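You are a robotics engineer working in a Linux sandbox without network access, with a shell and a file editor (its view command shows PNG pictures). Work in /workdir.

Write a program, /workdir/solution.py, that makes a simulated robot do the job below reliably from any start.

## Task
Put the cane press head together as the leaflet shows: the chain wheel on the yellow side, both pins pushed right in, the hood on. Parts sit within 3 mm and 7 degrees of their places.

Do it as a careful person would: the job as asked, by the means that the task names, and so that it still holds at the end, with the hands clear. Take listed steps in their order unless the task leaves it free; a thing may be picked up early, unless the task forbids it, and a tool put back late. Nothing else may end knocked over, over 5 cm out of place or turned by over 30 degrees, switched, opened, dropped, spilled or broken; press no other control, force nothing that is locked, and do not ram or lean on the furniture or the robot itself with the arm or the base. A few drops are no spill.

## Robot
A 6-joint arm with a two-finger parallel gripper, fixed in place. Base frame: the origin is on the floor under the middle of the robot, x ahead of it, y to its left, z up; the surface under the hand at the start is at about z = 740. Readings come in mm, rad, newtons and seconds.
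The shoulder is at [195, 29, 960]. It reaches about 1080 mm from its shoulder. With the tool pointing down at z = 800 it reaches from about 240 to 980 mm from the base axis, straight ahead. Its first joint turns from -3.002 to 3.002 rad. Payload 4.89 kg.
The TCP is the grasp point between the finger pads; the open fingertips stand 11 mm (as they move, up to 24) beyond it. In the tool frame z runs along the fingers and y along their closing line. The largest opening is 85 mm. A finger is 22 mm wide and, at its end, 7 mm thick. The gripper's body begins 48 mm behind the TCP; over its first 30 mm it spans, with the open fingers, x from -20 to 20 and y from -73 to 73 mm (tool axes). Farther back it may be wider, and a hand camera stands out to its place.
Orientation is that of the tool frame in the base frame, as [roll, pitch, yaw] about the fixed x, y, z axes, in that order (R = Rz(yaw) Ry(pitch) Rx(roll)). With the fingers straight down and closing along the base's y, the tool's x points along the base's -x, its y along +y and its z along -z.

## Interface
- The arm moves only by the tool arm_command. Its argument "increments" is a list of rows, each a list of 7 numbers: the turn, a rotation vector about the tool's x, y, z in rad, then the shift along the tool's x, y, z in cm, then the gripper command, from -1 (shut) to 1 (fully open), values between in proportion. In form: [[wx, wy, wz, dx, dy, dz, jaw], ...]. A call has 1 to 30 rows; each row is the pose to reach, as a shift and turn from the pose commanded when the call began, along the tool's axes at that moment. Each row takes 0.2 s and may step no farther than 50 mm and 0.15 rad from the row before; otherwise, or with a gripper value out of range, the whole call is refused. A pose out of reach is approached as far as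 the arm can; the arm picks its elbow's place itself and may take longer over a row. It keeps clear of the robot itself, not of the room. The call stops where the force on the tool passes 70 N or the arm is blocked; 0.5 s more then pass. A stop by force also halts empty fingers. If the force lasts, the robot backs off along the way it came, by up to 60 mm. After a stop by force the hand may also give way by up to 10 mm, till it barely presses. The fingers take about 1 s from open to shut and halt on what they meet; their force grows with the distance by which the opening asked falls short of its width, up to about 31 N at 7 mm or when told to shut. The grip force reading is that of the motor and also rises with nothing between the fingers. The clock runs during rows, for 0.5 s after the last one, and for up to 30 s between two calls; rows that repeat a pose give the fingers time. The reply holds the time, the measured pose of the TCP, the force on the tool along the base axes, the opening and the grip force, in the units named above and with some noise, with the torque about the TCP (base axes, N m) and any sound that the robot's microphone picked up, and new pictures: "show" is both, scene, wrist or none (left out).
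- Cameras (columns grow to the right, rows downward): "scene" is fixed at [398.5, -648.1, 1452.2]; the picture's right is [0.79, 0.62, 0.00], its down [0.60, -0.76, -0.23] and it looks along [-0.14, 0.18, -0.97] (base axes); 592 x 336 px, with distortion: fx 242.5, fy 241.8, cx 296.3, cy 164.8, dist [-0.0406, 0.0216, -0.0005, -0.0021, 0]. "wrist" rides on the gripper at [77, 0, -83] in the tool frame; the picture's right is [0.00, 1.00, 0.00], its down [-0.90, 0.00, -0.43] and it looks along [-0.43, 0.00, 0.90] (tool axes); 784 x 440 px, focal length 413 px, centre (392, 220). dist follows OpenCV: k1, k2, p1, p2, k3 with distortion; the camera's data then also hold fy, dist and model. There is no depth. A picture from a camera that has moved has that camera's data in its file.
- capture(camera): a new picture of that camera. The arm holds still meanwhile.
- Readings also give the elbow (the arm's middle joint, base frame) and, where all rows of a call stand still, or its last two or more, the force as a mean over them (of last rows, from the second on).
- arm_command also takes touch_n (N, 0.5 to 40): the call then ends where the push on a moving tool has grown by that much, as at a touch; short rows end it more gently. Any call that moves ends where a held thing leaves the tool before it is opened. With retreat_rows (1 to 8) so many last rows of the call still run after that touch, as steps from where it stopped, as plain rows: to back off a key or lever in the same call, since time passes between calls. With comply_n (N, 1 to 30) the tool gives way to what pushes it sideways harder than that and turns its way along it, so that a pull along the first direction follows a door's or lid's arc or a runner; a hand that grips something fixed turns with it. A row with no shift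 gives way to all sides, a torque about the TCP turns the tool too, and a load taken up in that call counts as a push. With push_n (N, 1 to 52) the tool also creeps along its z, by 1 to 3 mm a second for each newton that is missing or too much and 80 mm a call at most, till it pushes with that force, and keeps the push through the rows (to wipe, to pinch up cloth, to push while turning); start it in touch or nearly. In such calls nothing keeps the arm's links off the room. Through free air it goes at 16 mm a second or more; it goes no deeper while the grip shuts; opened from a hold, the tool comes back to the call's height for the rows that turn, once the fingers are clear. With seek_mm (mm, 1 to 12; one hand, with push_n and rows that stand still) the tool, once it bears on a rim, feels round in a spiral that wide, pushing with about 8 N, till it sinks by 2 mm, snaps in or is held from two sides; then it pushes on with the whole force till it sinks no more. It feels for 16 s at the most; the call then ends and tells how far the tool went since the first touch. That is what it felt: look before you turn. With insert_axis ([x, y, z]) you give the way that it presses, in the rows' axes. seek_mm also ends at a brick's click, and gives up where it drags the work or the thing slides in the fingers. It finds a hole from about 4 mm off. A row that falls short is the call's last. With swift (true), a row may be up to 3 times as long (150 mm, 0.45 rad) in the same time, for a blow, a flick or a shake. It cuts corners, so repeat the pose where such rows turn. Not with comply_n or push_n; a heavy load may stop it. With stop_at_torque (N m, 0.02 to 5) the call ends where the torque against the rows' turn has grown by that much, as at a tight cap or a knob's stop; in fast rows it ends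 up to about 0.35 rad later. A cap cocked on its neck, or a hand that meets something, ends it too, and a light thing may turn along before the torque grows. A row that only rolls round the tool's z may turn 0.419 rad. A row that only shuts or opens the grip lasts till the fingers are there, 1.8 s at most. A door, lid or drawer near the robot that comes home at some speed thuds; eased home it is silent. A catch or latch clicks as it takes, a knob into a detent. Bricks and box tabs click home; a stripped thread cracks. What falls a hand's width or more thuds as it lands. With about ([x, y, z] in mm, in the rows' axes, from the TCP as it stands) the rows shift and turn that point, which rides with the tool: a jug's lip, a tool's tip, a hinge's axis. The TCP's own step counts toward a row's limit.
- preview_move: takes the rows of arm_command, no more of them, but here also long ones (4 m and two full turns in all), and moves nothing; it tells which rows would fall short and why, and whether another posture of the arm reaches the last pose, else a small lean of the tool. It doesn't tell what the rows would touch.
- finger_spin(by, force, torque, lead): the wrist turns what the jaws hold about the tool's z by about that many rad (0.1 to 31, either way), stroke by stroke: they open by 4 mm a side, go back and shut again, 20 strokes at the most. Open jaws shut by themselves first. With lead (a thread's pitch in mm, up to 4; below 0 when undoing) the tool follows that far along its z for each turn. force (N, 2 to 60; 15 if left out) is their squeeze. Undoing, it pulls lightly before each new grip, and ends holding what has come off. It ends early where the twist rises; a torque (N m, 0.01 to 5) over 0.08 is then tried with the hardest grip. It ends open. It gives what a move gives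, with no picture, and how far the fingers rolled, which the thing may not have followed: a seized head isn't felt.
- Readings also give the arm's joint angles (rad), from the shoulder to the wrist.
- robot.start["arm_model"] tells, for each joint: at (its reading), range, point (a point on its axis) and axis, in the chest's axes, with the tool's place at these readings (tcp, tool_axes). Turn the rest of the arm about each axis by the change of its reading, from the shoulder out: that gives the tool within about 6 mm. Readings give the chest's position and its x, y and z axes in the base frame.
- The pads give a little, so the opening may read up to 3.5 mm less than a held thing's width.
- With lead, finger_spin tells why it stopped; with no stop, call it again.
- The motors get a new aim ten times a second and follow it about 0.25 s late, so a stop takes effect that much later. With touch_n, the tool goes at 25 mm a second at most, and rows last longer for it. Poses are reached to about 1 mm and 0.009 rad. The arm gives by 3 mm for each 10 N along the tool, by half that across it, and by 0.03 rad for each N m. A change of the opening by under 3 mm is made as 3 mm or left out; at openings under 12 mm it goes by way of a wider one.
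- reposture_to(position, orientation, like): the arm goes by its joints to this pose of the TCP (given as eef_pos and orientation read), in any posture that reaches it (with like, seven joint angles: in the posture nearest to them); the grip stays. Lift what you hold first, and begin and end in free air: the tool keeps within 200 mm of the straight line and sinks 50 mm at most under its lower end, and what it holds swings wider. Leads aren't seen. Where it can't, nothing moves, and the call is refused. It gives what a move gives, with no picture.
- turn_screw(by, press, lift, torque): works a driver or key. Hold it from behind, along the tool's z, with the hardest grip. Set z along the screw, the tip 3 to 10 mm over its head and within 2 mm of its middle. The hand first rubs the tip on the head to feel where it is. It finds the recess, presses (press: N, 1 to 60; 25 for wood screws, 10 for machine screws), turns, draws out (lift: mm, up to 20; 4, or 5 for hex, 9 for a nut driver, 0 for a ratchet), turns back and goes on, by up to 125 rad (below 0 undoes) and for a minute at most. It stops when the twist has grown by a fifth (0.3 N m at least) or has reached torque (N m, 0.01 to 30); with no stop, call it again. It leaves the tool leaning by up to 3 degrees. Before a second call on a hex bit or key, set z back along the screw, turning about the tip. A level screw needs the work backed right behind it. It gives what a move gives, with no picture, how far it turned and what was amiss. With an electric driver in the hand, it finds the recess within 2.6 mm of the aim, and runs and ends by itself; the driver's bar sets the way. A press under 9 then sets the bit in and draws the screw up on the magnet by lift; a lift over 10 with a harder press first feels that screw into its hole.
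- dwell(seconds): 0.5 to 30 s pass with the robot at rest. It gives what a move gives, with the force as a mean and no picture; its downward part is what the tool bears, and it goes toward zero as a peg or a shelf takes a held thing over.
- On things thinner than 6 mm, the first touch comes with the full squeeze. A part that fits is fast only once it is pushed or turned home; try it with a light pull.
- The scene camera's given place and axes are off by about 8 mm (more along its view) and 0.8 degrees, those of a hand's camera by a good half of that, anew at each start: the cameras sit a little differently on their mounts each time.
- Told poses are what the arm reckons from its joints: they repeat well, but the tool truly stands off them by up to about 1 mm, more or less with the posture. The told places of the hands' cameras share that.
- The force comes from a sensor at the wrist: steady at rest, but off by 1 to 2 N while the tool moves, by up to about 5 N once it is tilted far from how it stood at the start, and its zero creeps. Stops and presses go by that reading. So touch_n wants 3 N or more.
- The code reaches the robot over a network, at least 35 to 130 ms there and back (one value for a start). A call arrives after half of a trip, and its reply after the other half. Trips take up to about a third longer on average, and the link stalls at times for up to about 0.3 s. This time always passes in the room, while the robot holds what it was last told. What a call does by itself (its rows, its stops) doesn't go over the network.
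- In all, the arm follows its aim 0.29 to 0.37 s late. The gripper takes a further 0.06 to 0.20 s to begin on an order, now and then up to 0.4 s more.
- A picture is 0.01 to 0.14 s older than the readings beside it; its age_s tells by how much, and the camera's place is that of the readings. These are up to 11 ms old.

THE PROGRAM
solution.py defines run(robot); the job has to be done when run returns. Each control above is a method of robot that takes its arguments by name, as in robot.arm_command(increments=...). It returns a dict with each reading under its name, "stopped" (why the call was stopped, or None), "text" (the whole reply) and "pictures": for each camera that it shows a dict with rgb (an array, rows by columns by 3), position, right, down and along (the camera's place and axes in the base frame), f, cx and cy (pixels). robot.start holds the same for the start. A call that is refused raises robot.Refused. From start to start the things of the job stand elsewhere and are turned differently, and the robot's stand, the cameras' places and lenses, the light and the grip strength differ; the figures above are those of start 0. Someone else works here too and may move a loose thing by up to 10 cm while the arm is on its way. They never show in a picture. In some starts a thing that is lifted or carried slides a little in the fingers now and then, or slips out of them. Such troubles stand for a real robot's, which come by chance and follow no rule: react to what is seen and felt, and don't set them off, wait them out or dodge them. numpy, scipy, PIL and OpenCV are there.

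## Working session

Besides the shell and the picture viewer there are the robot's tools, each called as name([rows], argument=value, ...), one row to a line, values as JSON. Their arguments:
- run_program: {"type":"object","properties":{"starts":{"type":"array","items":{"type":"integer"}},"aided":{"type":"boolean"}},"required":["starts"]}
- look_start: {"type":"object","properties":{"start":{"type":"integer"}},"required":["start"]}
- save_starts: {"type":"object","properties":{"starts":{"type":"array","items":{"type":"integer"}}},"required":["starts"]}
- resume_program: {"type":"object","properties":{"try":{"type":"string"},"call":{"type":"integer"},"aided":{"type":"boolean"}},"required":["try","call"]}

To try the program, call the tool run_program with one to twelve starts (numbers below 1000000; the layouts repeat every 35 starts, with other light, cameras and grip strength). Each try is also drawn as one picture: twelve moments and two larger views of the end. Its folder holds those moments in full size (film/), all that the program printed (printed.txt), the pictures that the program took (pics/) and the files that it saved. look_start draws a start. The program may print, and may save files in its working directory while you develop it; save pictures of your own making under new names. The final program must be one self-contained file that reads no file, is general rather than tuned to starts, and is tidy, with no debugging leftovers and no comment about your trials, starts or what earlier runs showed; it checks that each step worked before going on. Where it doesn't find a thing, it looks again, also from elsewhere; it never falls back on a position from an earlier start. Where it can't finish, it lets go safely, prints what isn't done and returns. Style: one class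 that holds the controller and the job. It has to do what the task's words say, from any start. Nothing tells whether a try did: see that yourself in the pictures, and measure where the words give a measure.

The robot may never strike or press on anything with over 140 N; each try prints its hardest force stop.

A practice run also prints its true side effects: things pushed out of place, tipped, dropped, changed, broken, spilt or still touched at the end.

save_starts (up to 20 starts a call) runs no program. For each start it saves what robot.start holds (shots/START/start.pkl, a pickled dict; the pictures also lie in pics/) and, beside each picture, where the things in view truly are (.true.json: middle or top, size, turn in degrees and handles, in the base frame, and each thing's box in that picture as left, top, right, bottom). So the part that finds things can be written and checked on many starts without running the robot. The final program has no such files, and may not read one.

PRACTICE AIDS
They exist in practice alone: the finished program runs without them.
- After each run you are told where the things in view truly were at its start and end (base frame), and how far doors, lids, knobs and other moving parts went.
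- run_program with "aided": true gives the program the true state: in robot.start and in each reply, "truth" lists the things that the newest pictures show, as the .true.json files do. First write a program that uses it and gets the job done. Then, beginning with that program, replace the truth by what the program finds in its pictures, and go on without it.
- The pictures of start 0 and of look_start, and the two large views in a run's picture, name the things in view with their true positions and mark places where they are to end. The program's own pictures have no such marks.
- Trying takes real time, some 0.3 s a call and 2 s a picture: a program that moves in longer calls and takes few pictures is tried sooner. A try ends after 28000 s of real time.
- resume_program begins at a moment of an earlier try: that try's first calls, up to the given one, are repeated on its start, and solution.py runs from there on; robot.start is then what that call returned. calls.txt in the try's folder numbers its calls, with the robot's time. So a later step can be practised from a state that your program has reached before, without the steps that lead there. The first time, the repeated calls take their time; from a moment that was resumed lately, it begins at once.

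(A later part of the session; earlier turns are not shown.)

```bash
cd /workdir && ls -la . src dev tmp runs | head -120 && cat src/a_geometry.py
```

```text
.:
total 60
drwxr-xr-x  9 agent agent  4096 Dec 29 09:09 .
drwxr-xr-x 22 root  root   4096 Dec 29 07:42 ..
drwxr-xr-x  3 agent agent  4096 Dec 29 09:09 dev
drwxr-xr-x  2 agent agent  4096 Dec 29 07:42 pics
drwxr-xr-x  7 agent agent  4096 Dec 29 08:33 runs
drwxr-xr-x 77 agent agent  4096 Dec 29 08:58 shots
-rw-r--r--  1 agent agent 21038 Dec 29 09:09 solution.py
drwxr-xr-x  2 agent agent  4096 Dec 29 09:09 src
drwxr-xr-x  3 agent agent  4096 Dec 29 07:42 start0
drwxr-xr-x  2 agent agent  4096 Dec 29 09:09 tmp

dev:
total 40
drwxr-xr-x 3 agent agent 4096 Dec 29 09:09 .
drwxr-xr-x 9 agent agent 4096 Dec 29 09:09 ..
drwxr-xr-x 2 agent agent 4096 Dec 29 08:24 __pycache__
-rw-r--r-- 1 agent agent 2308 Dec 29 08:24 ex.py
-rw-r--r-- 1 agent agent 1352 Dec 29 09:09 fake.py
-rw-r--r-- 1 agent agent 4667 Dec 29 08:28 fitdim.py
-rw-r--r-- 1 agent agent 4992 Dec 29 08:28 geo.py
-rw-r--r-- 1 agent agent  433 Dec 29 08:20 mont.py

runs:
total 28
drwxr-xr-x 7 agent agent 4096 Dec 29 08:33 .
drwxr-xr-x 9 agent agent 4096 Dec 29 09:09 ..
drwxr-xr-x 3 agent agent 4096 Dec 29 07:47 002_start1
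drwxr-xr-x 4 agent agent 4096 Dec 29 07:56 004_start2
drwxr-xr-x 4 agent agent 4096 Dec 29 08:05 005_start2
drwxr-xr-x 4 agent agent 4096 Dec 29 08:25 006_start0
drwxr-xr-x 4 agent agent 4096 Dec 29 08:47 007_start17

src:
total 32
drwxr-xr-x 2 agent agent 4096 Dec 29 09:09 .
drwxr-xr-x 9 agent agent 4096 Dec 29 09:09 ..
-rw-r--r-- 1 agent agent 6459 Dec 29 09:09 a_geometry.py
-rw-r--r-- 1 agent agent 3578 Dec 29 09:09 b_models.py
-rw-r--r-- 1 agent agent 9704 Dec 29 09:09 d_arm.py

tmp:
total 28844
drwxr-xr-x 2 agent agent    4096 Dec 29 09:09 .
drwxr-xr-x 9 agent agent    4096 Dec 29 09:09 ..
-rw-r--r-- 1 agent agent 3401036 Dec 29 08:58 a.png
-rw-r--r-- 1 agent agent 2817480 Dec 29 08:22 b.png
-rw-r--r-- 1 agent agent    2311 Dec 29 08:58 col.py
-rw-r--r-- 1 agent agent    1297 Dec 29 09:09 collect_tail.py
-rw-r--r-- 1 agent agent    1410 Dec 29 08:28 f1.py
-rw-r--r-- 1 agent agent    1469 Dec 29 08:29 f2.py
-rw-r--r-- 1 agent agent    3719 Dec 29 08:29 f3.py
-rw-r--r-- 1 agent agent     748 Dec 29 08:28 frame.pkl
-rw-r--r-- 1 agent agent 1636896 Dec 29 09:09 log.pkl
-rw-r--r-- 1 agent agent 4069619 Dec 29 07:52 m_scene0.png
-rw-r--r-- 1 agent agent 4077569 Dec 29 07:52 m_scene1.png
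-rw-r--r-- 1 agent agent 3760959 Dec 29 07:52 m_scene2.png
-rw-r--r-- 1 agent agent 3453481 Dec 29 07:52 m_wrist0.png
-rw-r--r-- 1 agent agent 3249691 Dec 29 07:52 m_wrist1.png
-rw-r--r-- 1 agent agent 3012867 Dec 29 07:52 m_wrist2.png
-rw-r--r-- 1 agent agent     993 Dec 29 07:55 tab.py
"""Assembles the cane press head in the leaflet's order.

Everything is measured with the hand camera: colour masks propose where a part lies, and the edges of
its model, fitted to several pictures, give its pose. Lengths are in mm; poses are 4 x 4 matrices.
"""
import itertools
from functools import lru_cache
from types import SimpleNamespace as Record

import cv2
import numpy as np
from scipy.spatial import ConvexHull
from scipy.spatial.transform import Rotation

X, Y, Z = np.eye(3)


# ---------------------------------------------------------------------------------------------- poses

def unit(v):
    v = np.asarray(v, float)
    return v / np.maximum(np.linalg.norm(v, axis=-1, keepdims=True), 1e-12)


def pose(place=(0, 0, 0), axes=None):
    T = np.eye(4)
    T[:3, 3] = place
    if axes is not None:
        T[:3, :3] = axes
    return T


def shift(x=0.0, y=0.0, z=0.0):
    return pose((x, y, z))


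def twist(v):
    """The pose made of a shift and a rotation vector."""
    return pose(v[:3], cv2.Rodrigues(np.array(v[3:], float))[0])


def untwist(T):
    return np.r_[T[:3, 3], Rotation.from_matrix(T[:3, :3]).as_rotvec()]


def turn(axis, degrees):
    return twist(np.r_[0, 0, 0, np.radians(degrees) * np.asarray(axis, float)])


def inv(T):
    return pose(-T[:3, :3].T @ T[:3, 3], T[:3, :3].T)


def apply(T, points):
    return np.asarray(points, float) @ T[:3, :3].T + T[:3, 3]


def moved(T, by):
    return pose(by) @ T


def gap(A, B):
    """Distance and angle (degrees) between two poses."""
    cosine = (np.trace(A[:3, :3].T @ B[:3, :3]) - 1) / 2
    return np.linalg.norm(A[:3, 3] - B[:3, 3]), np.degrees(np.arccos(np.clip(cosine, -1, 1)))


def lean(T):
    """Angle (degrees) between the tool's z and straight down."""
    return np.degrees(np.arccos(np.clip(-T[..., 2, 2], -1, 1)))


def tool_pose(place, closing, approach):
    return pose(place, np.c_[np.cross(closing, approach), closing, approach])


# --------------------------------------------------------------------------------------------- solids

def box(x0, x1, y0, y1, z0, z1):
    return np.array(list(itertools.product((x0, x1), (y0, y1), (z0, z1))), float)


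def lathe(profile, n=20):
    """Corners of a round body about x, from (x, radius) pairs."""
    a = (np.arange(n) + 0.5) * 2 * np.pi / n
    return np.vstack([np.c_[np.full(n, x), r * np.cos(a), r * np.sin(a)] for x, r in profile])


def plate(a, b, radius, z0, z1):
    """Corners of a level plate with half sides a and b and rounded corners."""
    t = np.linspace(0, np.pi / 2, 4)
    quarter = np.c_[a - radius * (1 - np.cos(t)), b - radius * (1 - np.sin(t))]
    return np.vstack([np.c_[quarter * (i, j), np.full(len(t), z)] for i in (1, -1) for j in (1, -1) for z in (z0, z1)])


def mirrored(piece, *axes):
    pieces = [piece]
    for axis in axes:
        pieces += [p * (1 - 2 * axis) for p in pieces]
    return pieces


def solid(pieces, spacing=None):
    """A union of convex pieces; with a spacing, also sample points on the edges that can be seen."""
    hulls = [ConvexHull(p) for p in pieces]
    planes = [h.equations[np.unique(h.equations.round(4) + 0.0, axis=0, return_index=True)[1]] for h in hulls]
    corners = np.vstack(pieces)
    body = Record(pieces=pieces, hulls=hulls, corners=corners, low=corners.min(0), high=corners.max(0),
                  planes=np.vstack(planes), first=np.cumsum([0] + [len(p) for p in planes[:-1]]))
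    if spacing:
        sample_edges(body, spacing)
    return body


def sample_edges(body, spacing):
    rows = []
    for hull in body.hulls:
        for face, others in enumerate(hull.neighbors):
            for k, other in enumerate(others):
                n1, n2 = hull.equations[face, :3], hull.equations[other, :3]
                if face < other and n1 @ n2 < 0.9999:
                    a, b = hull.points[np.delete(hull.simplices[face], k)]
                    n = max(1, round(np.linalg.norm(b - a) / spacing))
                    rows += [(a + (b - a) * (i + 0.5) / n, (b - a) / n, n1, n2) for i in range(n)]
    point, step, n1, n2 = np.array(rows).transpose(1, 0, 2)
    # How much of a small ring round an edge lies in the body tells a crease from a flush joint.
    t = (np.arange(48)[:, None] + 0.3) * np.pi / 24
    ring = point[:, None] + 0.05 * (np.cos(t) * n1[:, None] + np.sin(t) * np.cross(unit(step), n1)[:, None])
    filled = (distance(body, ring.reshape(-1, 3)) < 1e-6).reshape(len(point), -1).mean(1)
    crease = np.abs(filled - 0.5) > 0.1
    keep = (filled < 0.9) & (crease | ((n1 * n2).sum(1) > 0.8))
    keep &= np.isin(np.arange(len(point)), np.unique(point.round(2), axis=0, return_index=True)[1])
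    body.point, body.step, body.n1, body.n2, body.crease = (v[keep] for v in (point, step, n1, n2, crease))


def skin(body, spacing):
    """Points spread over the body's surface."""
    points = []
    for hull in body.hulls:
        for a, b, c in hull.points[hull.simplices]:
            n = int(max(np.linalg.norm([b - a, c - a, c - b], axis=1)) / spacing) + 1
            i, j = np.nonzero(np.add.outer(np.arange(n + 1), np.arange(n + 1)) <= n)
            points.append(a + np.outer(i / n, b - a) + np.outer(j / n, c - a))
    points = np.vstack([body.corners] + points)
    points = points[np.unique((points / spacing).round(), axis=0, return_index=True)[1]]
    return points[distance(body, points) > -1]


def distance(body, points):
    """A lower bound of each point's distance from the body; negative inside."""
    return np.maximum.reduceat(body.planes[:, :3] @ points.T + body.planes[:, 3:], body.first).min(0)


def hides(body, points, eye, grow):
    """Whether the body, grown by so much, stands between each point and the eye."""
    height = body.planes[:, :3] @ points.T + body.planes[:, 3:] - grow
    rate = body.planes[:, :3] @ (eye - points).T
    entering = rate < -1e-9
    t = -height / np.where(entering, rate, np.maximum(rate, 1e-9))
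    enter = np.maximum.reduceat(np.where(entering, t, 0), body.first)
    leave = np.minimum.reduceat(np.where(entering, 1, t), body.first)
    return (np.maximum(enter, 0) < np.minimum(leave, 1)).any(0)


def visible_edges(body, eye):
    """Indices of the edge samples that show from the eye."""
    ray = eye - body.point
    front1, front2 = (ray * body.n1).sum(1) > 0, (ray * body.n2).sum(1) > 0
    index = np.flatnonzero((body.crease & front1) | (front1 != front2))
    return index[~hides(body, body.point[index], eye, -0.08)]
```

```bash
cd /workdir && cat src/b_models.py && cat src/d_arm.py && cat tmp/collect_tail.py
```

```text
# --------------------------------------------------------------------------------------------- models
# The frame's origin is on the table under its middle, with x towards the yellow cheek and y away from
# the lettering. Parts have their origin in the middle; rollers and pins lie along x.

CHEEK, POST_FACE, POST_TOP, SLOT_FLOOR, HOLE_HEIGHT = 60.0, 30.0, 166.0, 38.0, 142.8
BOARD_TOP = 10.0
PIN_SHOULDER, PIN_TIP = -26.0, 43.0


def frame_pieces():
    post = np.vstack([box(52, 68, 13, POST_FACE, 12, POST_TOP - 4), box(56, 64, 17, 26, POST_TOP - 1, POST_TOP)])
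    base = np.vstack([plate(100, 62, 3, 2, 10), plate(98.5, 60.5, 2, 0, 12)])
    return ([base] + mirrored(post, X, Y) + mirrored(box(52, 68, -13, 13, 12, SLOT_FLOOR), X)
            + mirrored(box(-30, 30, 30, 33, 12, 15.5), Y))


def bearing_pieces(height, top_groove, bottom_groove):
    h, r = height / 2, 7.5
    arc = [(r * np.cos(a), r * np.sin(a)) for a in np.linspace(0, np.pi, 7)]
    strips = [np.array([(x, y, z) for x in (-12.8, 12.8) for y, depth in pair
                        for z in (depth * bottom_groove - h, h - depth * top_groove)]) for pair in zip(arc, arc[1:])]
    return strips + mirrored(box(-12.8, 12.8, r, 12.2, -h, h), Y) + mirrored(box(8.8, 12.8, 12.2, 17, -h, h), X, Y)


def pan_pieces():
    corner = plate(44, 28, 5, -10, 10)
    return ([plate(44, 28, 5, -10, -8)] + mirrored(box(-39, 39, 26.3, 28, -10, 10), Y)
            + mirrored(box(42.3, 44, -23, 23, -10, 10), X)
            + mirrored(np.vstack([corner[(corner[:, :2] > 0).all(1)], box(39, 39, 26.3, 26.3, -10, 10),
                                  box(42.3, 42.3, 23, 23, -10, 10)]), X, Y))


def roller_pieces(chain_wheel):
    pieces = [lathe([(-46, 18), (-44, 20), (44, 20), (46, 18)], 24), lathe([(-77, 7), (77, 7)], 16)]
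    return pieces + [lathe([(77, 20), (81.5, 20)], 24)] * chain_wheel


def pin_pieces():
    return [lathe([(-43, 8), (-41, 10), (PIN_SHOULDER, 10)]), lathe([(PIN_SHOULDER, 3), (38, 3), (PIN_TIP, 0.6)], 12)]


def hood_pieces():
    knob = [lathe([(-1.5, 9.5), (2, 13), (16, 13), (19, 10)]), lathe([(-7.5, 6), (-1.5, 6)], 12)]
    return [plate(72.5, 34.5, 2.5, -19, -7.5)] + [apply(turn(Y, -90), p) for p in knob]


def leaflet_pieces():
    return [np.vstack([box(-210, 210, -96, -92, 0, 2), box(-210, 210, 36, 40, 263, 265)])]


def fingertip(opening):
    """How far the fingertips stand beyond the TCP: the fingers swing on links."""
    return np.sqrt(56.6 ** 2 - (opening / 2 - 5.4) ** 2) - 31.8


@lru_cache(maxsize=None)
def hand(opening):
    """The gripper and its cameras in the tool frame, with points on them for collision checks."""
    h, tip = opening / 2, fingertip(opening)
    finger = [box(-11, 11, h, h + 7.5, tip - 38, tip), box(-8, 8, h + 7, h + 13.5, tip - 40, tip - 5),
              np.vstack([box(-19.5, 19.5, h + 1, h + 14, tip - 50, tip - 39), box(-19.5, 19.5, 7, 19, -85, -75)]),
              np.vstack([box(-19.5, 19.5, h + 7, h + 30, tip - 54, tip - 41), box(-19.5, 19.5, 40, 62 + h / 5, -95, -72)])]
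    palm = np.vstack([box(-19, 19, -21, 21, -50, -48), box(-19, 19, -43, 43, -100, -72)])
    base = apply(turn(Y, 90), lathe([(96, 38), (200, 40)], 12))
    camera = apply(shift(83, 0, -104) @ turn(Y, -25.5), box(-14, 14, -14, 14, -14, 14))
    stalk = np.vstack([box(36, 38, -6, 6, -134, -120), box(70, 72, -6, 6, -118, -104)])
    gripper = [p for piece in finger for p in mirrored(piece, Y)] + [palm]
    body = solid(gripper)
    body.skin = skin(solid(gripper + [base, camera, stalk, box(-57, -30, -21, 21, -130, -84)]), 6.0)
    return body


class CanePress:
    """The robot's controller, its picture of the table, and the job."""

    def __init__(self, robot):
        self.robot = robot
        self.reply = robot.start
        self.aim = self.measured()
        self.opening = 85.0
        self.arm = self.read_arm(robot.start)
        self.mount = inv(self.aim) @ told_camera(robot.start["pictures"]["wrist"])
        self.mount_error = np.eye(4)
        self.table_z = TABLE_GUESS
        self.table_colour = None
        self.frame = None
        self.things = []
        self.held = None

    # ------------------------------------------------------------------------------------ kinematics

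    @staticmethod
    def read_arm(start):
        model = start["arm_model"]
        chest = pose(start["chest position"], np.transpose(start["chest axes"]))
        used = np.flatnonzero(np.linalg.norm(model["axis"], axis=1) > 0.5)
        tool = pose(model["tcp"], Rotation.from_matrix(np.transpose(model["tool_axes"])).as_matrix())
        return Record(at=np.array(model["at"])[used], range=np.array(model["range"])[used], tool=chest @ tool,
                      point=apply(chest, model["point"])[used], axis=unit(model["axis"] @ chest[:3, :3].T)[used])

    def forward(self, q):
        """Tool poses, joint places and joint axes for rows of joint angles."""
        T = np.tile(np.eye(4), (len(q), 1, 1))
        points, axes = np.zeros((2, len(q), 6, 3))
        for j, (point, axis) in enumerate(zip(self.arm.point, self.arm.axis)):
            points[:, j], axes[:, j] = T[:, :3, :3] @ point + T[:, :3, 3], T[:, :3, :3] @ axis
            joint = np.tile(np.eye(4), (len(q), 1, 1))
            joint[:, :3, :3] = Rotation.from_rotvec(np.outer(q[:, j] - self.arm.at[j], axis)).as_matrix()
            joint[:, :3, 3] = point - joint[:, :3, :3] @ point
            T = T @ joint
        return T @ self.arm.tool, points, axes

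    def joints(self, poses):
        """Joint angles for tool poses, elbow up, and whether each pose is reached with room to spare."""
        poses = np.reshape(poses, (-1, 4, 4))
        out = poses[:, :2, 3] - self.arm.point[0, :2]
        bearing = np.arctan2(out[:, 1], out[:, 0]) - 0.17
        q = np.tile([0.0, 0.4, 1.5, 1.9, np.pi / 2, 0.0], (len(poses), 1))
        q[:, 0], q[:, 5] = bearing, bearing - np.arctan2(-poses[:, 1, 0], -poses[:, 0, 0])
        for _ in range(14):
            T, points, axes = self.forward(q)
            twist_left = Rotation.from_matrix(poses[:, :3, :3] @ T[:, :3, :3].transpose(0, 2, 1)).as_rotvec()
            error = np.hstack([(poses[:, :3, 3] - T[:, :3, 3]) / 400, twist_left])
            if np.abs(error).max() < 1e-5:
                break
            J = np.concatenate([np.cross(axes, T[:, None, :3, 3] - points) / 400, axes], axis=2)
            step = np.linalg.solve(J @ J.transpose(0, 2, 1) + 1e-4 * np.eye(6), J @ error[..., None])[..., 0]
            q += step / np.maximum(1, np.abs(step).max(1, keepdims=True) / 0.5)
            q[:, 2] = np.maximum(q[:, 2], 0.1)
        q[:, 5] = (q[:, 5] + np.pi) % (2 * np.pi) - np.pi
        inside = ((q > self.arm.range[:, 0] + 0.15) & (q < self.arm.range[:, 1] - 0.15)).all(1)
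        return q, inside & (np.abs(error).max(1) < 2e-3) & (q[:, 2] > 0.3) & (np.sin(q[:, 4]) > 0.35)

    def reaches(self, *poses):
        return self.joints(poses)[1].all()

    def outward(self, place):
        """The level direction from the robot to a place."""
        return unit((place - self.arm.point[0]) * (1, 1, 0))

    # ------------------------------------------------------------------------------------- clearance

    def clearance(self, points, ignore=(), reach=30.0):
        """The least distance, up to reach, from the points to the table and the things on it."""
        least = min(reach, points[:, 2].min() - self.table_z)
        for thing in self.things:
            if thing is not self.held and not any(thing is other for other in ignore):
                local = apply(inv(thing.pose), points)
                near = ((local > thing.body.low - least) & (local < thing.body.high + least)).all(1)
                if near.any():
                    least = min(least, distance(thing.body, local[near]).min())
            if least < 0:
                break
        return least

    def hand_room(self, T, opening, ignore=()):
        return self.clearance(apply(T, hand(round(opening)).skin), ignore)

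    def arm_room(self, q):
        """Clearance of the forearm and the wrist, taken as a chain of balls."""
        points = self.forward(np.reshape(q, (-1, 6)))[1]
        balls = np.linspace(points[:, 2:5], points[:, 3:6], 8).reshape(-1, 3)
        return self.clearance(balls, reach=LINK_RADIUS + 30) - LINK_RADIUS

    def room(self, T):
        """Clearance of the hand as it is now, with what it holds, at a pose."""
        points = hand(round(self.width())).skin
        if self.held:
            points = np.vstack([points, apply(self.held.in_hand, self.held.kind.skin)])
        return self.clearance(apply(T, points))

    # ---------------------------------------------------------------------------------------- motion

    def measured(self):
        return pose(self.reply["eef_pos"], Rotation.from_euler("xyz", self.reply["orientation"]).as_matrix())

    def width(self):
        return self.reply["opening"] if self.held else self.opening

    def follow(self, poses, **options):
        """Runs through the poses, a row each. Returns False if the arm was stopped on the way."""
        while poses:
            rows = [untwist(inv(self.aim) @ poses[0])]
            for T in poses[1:30]:
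                row = untwist(inv(self.aim) @ T)
                if np.linalg.norm(row[3:] - rows[-1][3:]) > 0.149:
                    break
                rows.append(row)
            jaw = self.opening / 42.5 - 1
            increments = [[float(v) for v in (*row[3:], *row[:3] / 10, jaw)] for row in rows]
            self.reply = self.robot.arm_command(increments=increments, **options)
            wanted, poses = poses[len(rows) - 1], poses[len(rows):]
            miss = untwist(inv(wanted) @ self.measured())
            if self.reply["stopped"] or np.linalg.norm(miss[:3]) > 8:
                self.aim = self.measured()
                return False
            self.aim = wanted @ twist(miss * (0 if "touch_n" in options else 0.4))
        return True

    def line(self, T, step=30.0, **options):
        """A straight move."""
        v = untwist(inv(self.aim) @ T)
        n = int(max(np.linalg.norm(v[:3]) / step, np.linalg.norm(v[3:]) / 0.1)) + 1
        return self.follow([self.aim @ twist(v * i / n) for i in range(1, n + 1)], **options)

    def set_fingers(self, opening):
        self.opening = min(opening, 85.0)
        self.follow([self.aim])

    def leg(self, q0, q1):
        """Rows from one posture to another, starting and ending gently."""
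        poses = self.forward(np.linspace(q0, q1, 41))[0]
        steps = np.array([gap(a, b) for a, b in zip(poses, poses[1:])])
        effort = np.r_[0, np.cumsum((steps / (47, 7.9)).max(1) + 1e-9)]
        n = int(effort[-1] + 1.1) + 1
        pace = np.cumsum(np.minimum(1, 0.45 * np.minimum(np.arange(n) + 1, n - np.arange(n))))
        share = np.interp(pace / pace[-1] * effort[-1], effort, np.linspace(0, 1, 41))
        return q0 + np.outer(share, q1 - q0)

    def raised(self, T, height):
        """The pose lifted to at least this height over the table, and drawn in as far as the arm needs."""
        T = moved(T, Z * max(0, self.table_z + height - T[2, 3]))
        options = [moved(T, -self.outward(T[:3, 3]) * d) for d in range(0, 300, 15)]
        return options[self.joints(options)[1].argmax()]

    def travel(self, T):
        """Goes to a pose by the lowest way that keeps clear of everything."""
        ends = self.room(self.aim), self.room(T)
        best = None
        for height in (0, 130, 190, 250, 300, 350, 420):
            way = [self.aim] + [self.raised(S, height) for S in (self.aim, T) if S[2, 3] < self.table_z + height - 5] + [T]
            stops = self.joints(way)[0]
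            q = np.vstack([self.leg(a, b) for a, b in zip(stops, stops[1:])])
            fine = np.vstack([(np.vstack([stops[:1], q[:-1]]) + q) / 2, q[:-1]])
            spare = self.arm_room(fine) - 10
            for S in self.forward(fine)[0]:
                wanted = min(TRAVEL_ROOM, *(end - 2 + 0.15 * gap(S, E)[0] for end, E in zip(ends, (self.aim, T))))
                spare = min(spare, self.room(S) - wanted)
                if best and spare < best[0]:
                    break
            if best is None or spare > best[0]:
                best = spare, q
            if spare >= 0:
                break
        if best[0] < -10:
            raise RuntimeError("no clear way for the arm")
        if not self.follow(list(self.forward(best[1])[0][:-1]) + [T, T]):
            raise RuntimeError("the arm was stopped on its way")

    def viewpoint(self, target, range_, slant=0.0, roll=0.0):
        """A tool pose from which the camera looks at the target, leaning outwards at least by slant."""
        out = self.outward(target)
        side = np.cross(Z, out)
        options = []
        for extra, further in itertools.product(range(0, 45, 7), (0, 60)):
            T = turn(side, -slant - extra) @ tool_pose((0, 0, 0), side, -Z) @ turn(Z, roll)
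            camera = T @ self.mount
            options.append(moved(T, target - camera[:3, 2] * (range_ + further) - camera[:3, 3]))
        for T, q, reached in zip(options, *self.joints(options)):
            if reached and self.room(T) > TRAVEL_ROOM and self.arm_room(q) > TRAVEL_ROOM:
                return T
        return None


TABLE_GUESS=740.; LINK_RADIUS=60.; TRAVEL_ROOM=20.
def told_camera(p): return pose(p['position'],Rotation.from_matrix(np.c_[p['right'],p['down'],p['along']]).as_matrix())
import pickle,time
def run(robot):
    c=CanePress(robot); log=[]; T=robot.start['truth']
    f=[t for t in T if t['name']=='cane press frame'][0]
    F=pose((*f['centre'][:2],740))@turn(Z,f['yaw'])
    c.things=[Record(body=solid(frame_pieces()),pose=F),Record(body=solid([box(-300,300,170,400,0,265)]),pose=F)]
    def shot(tag,*a,**k):
        t0=time.process_time()
        P=c.viewpoint(*a,**k)
        if P is None: print('no view',tag); return
        c.travel(P); r=robot.capture(camera='wrist')
        print(tag,c.reply['time'],np.round(untwist(inv(P)@c.measured())*[1,1,1,57,57,57],1),round(float(lean(P))),round(time.process_time()-t0,2))
        log.append(dict(tag=tag,pic=r['pictures']['wrist'],opening=c.reply['opening'],truth=r['truth']))
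    b=c.outward(c.aim[:3,3]); shot('scan',b*720+[60,0,740],600,slant=-10)
    o=apply(F,(0,0,80))
    for s,r in [(0,70),(35,0),(0,-70)]: shot('cal',o,330,slant=s,roll=r)
    for x,y in [(270,-120),(250,80),(-30,-130),(-50,120),(-330,110),(-330,-120)]: shot('survey',apply(F,(x,y,0)),400,slant=-10)
    pickle.dump(dict(start=robot.start,log=log),open('log.pkl','wb'))
```

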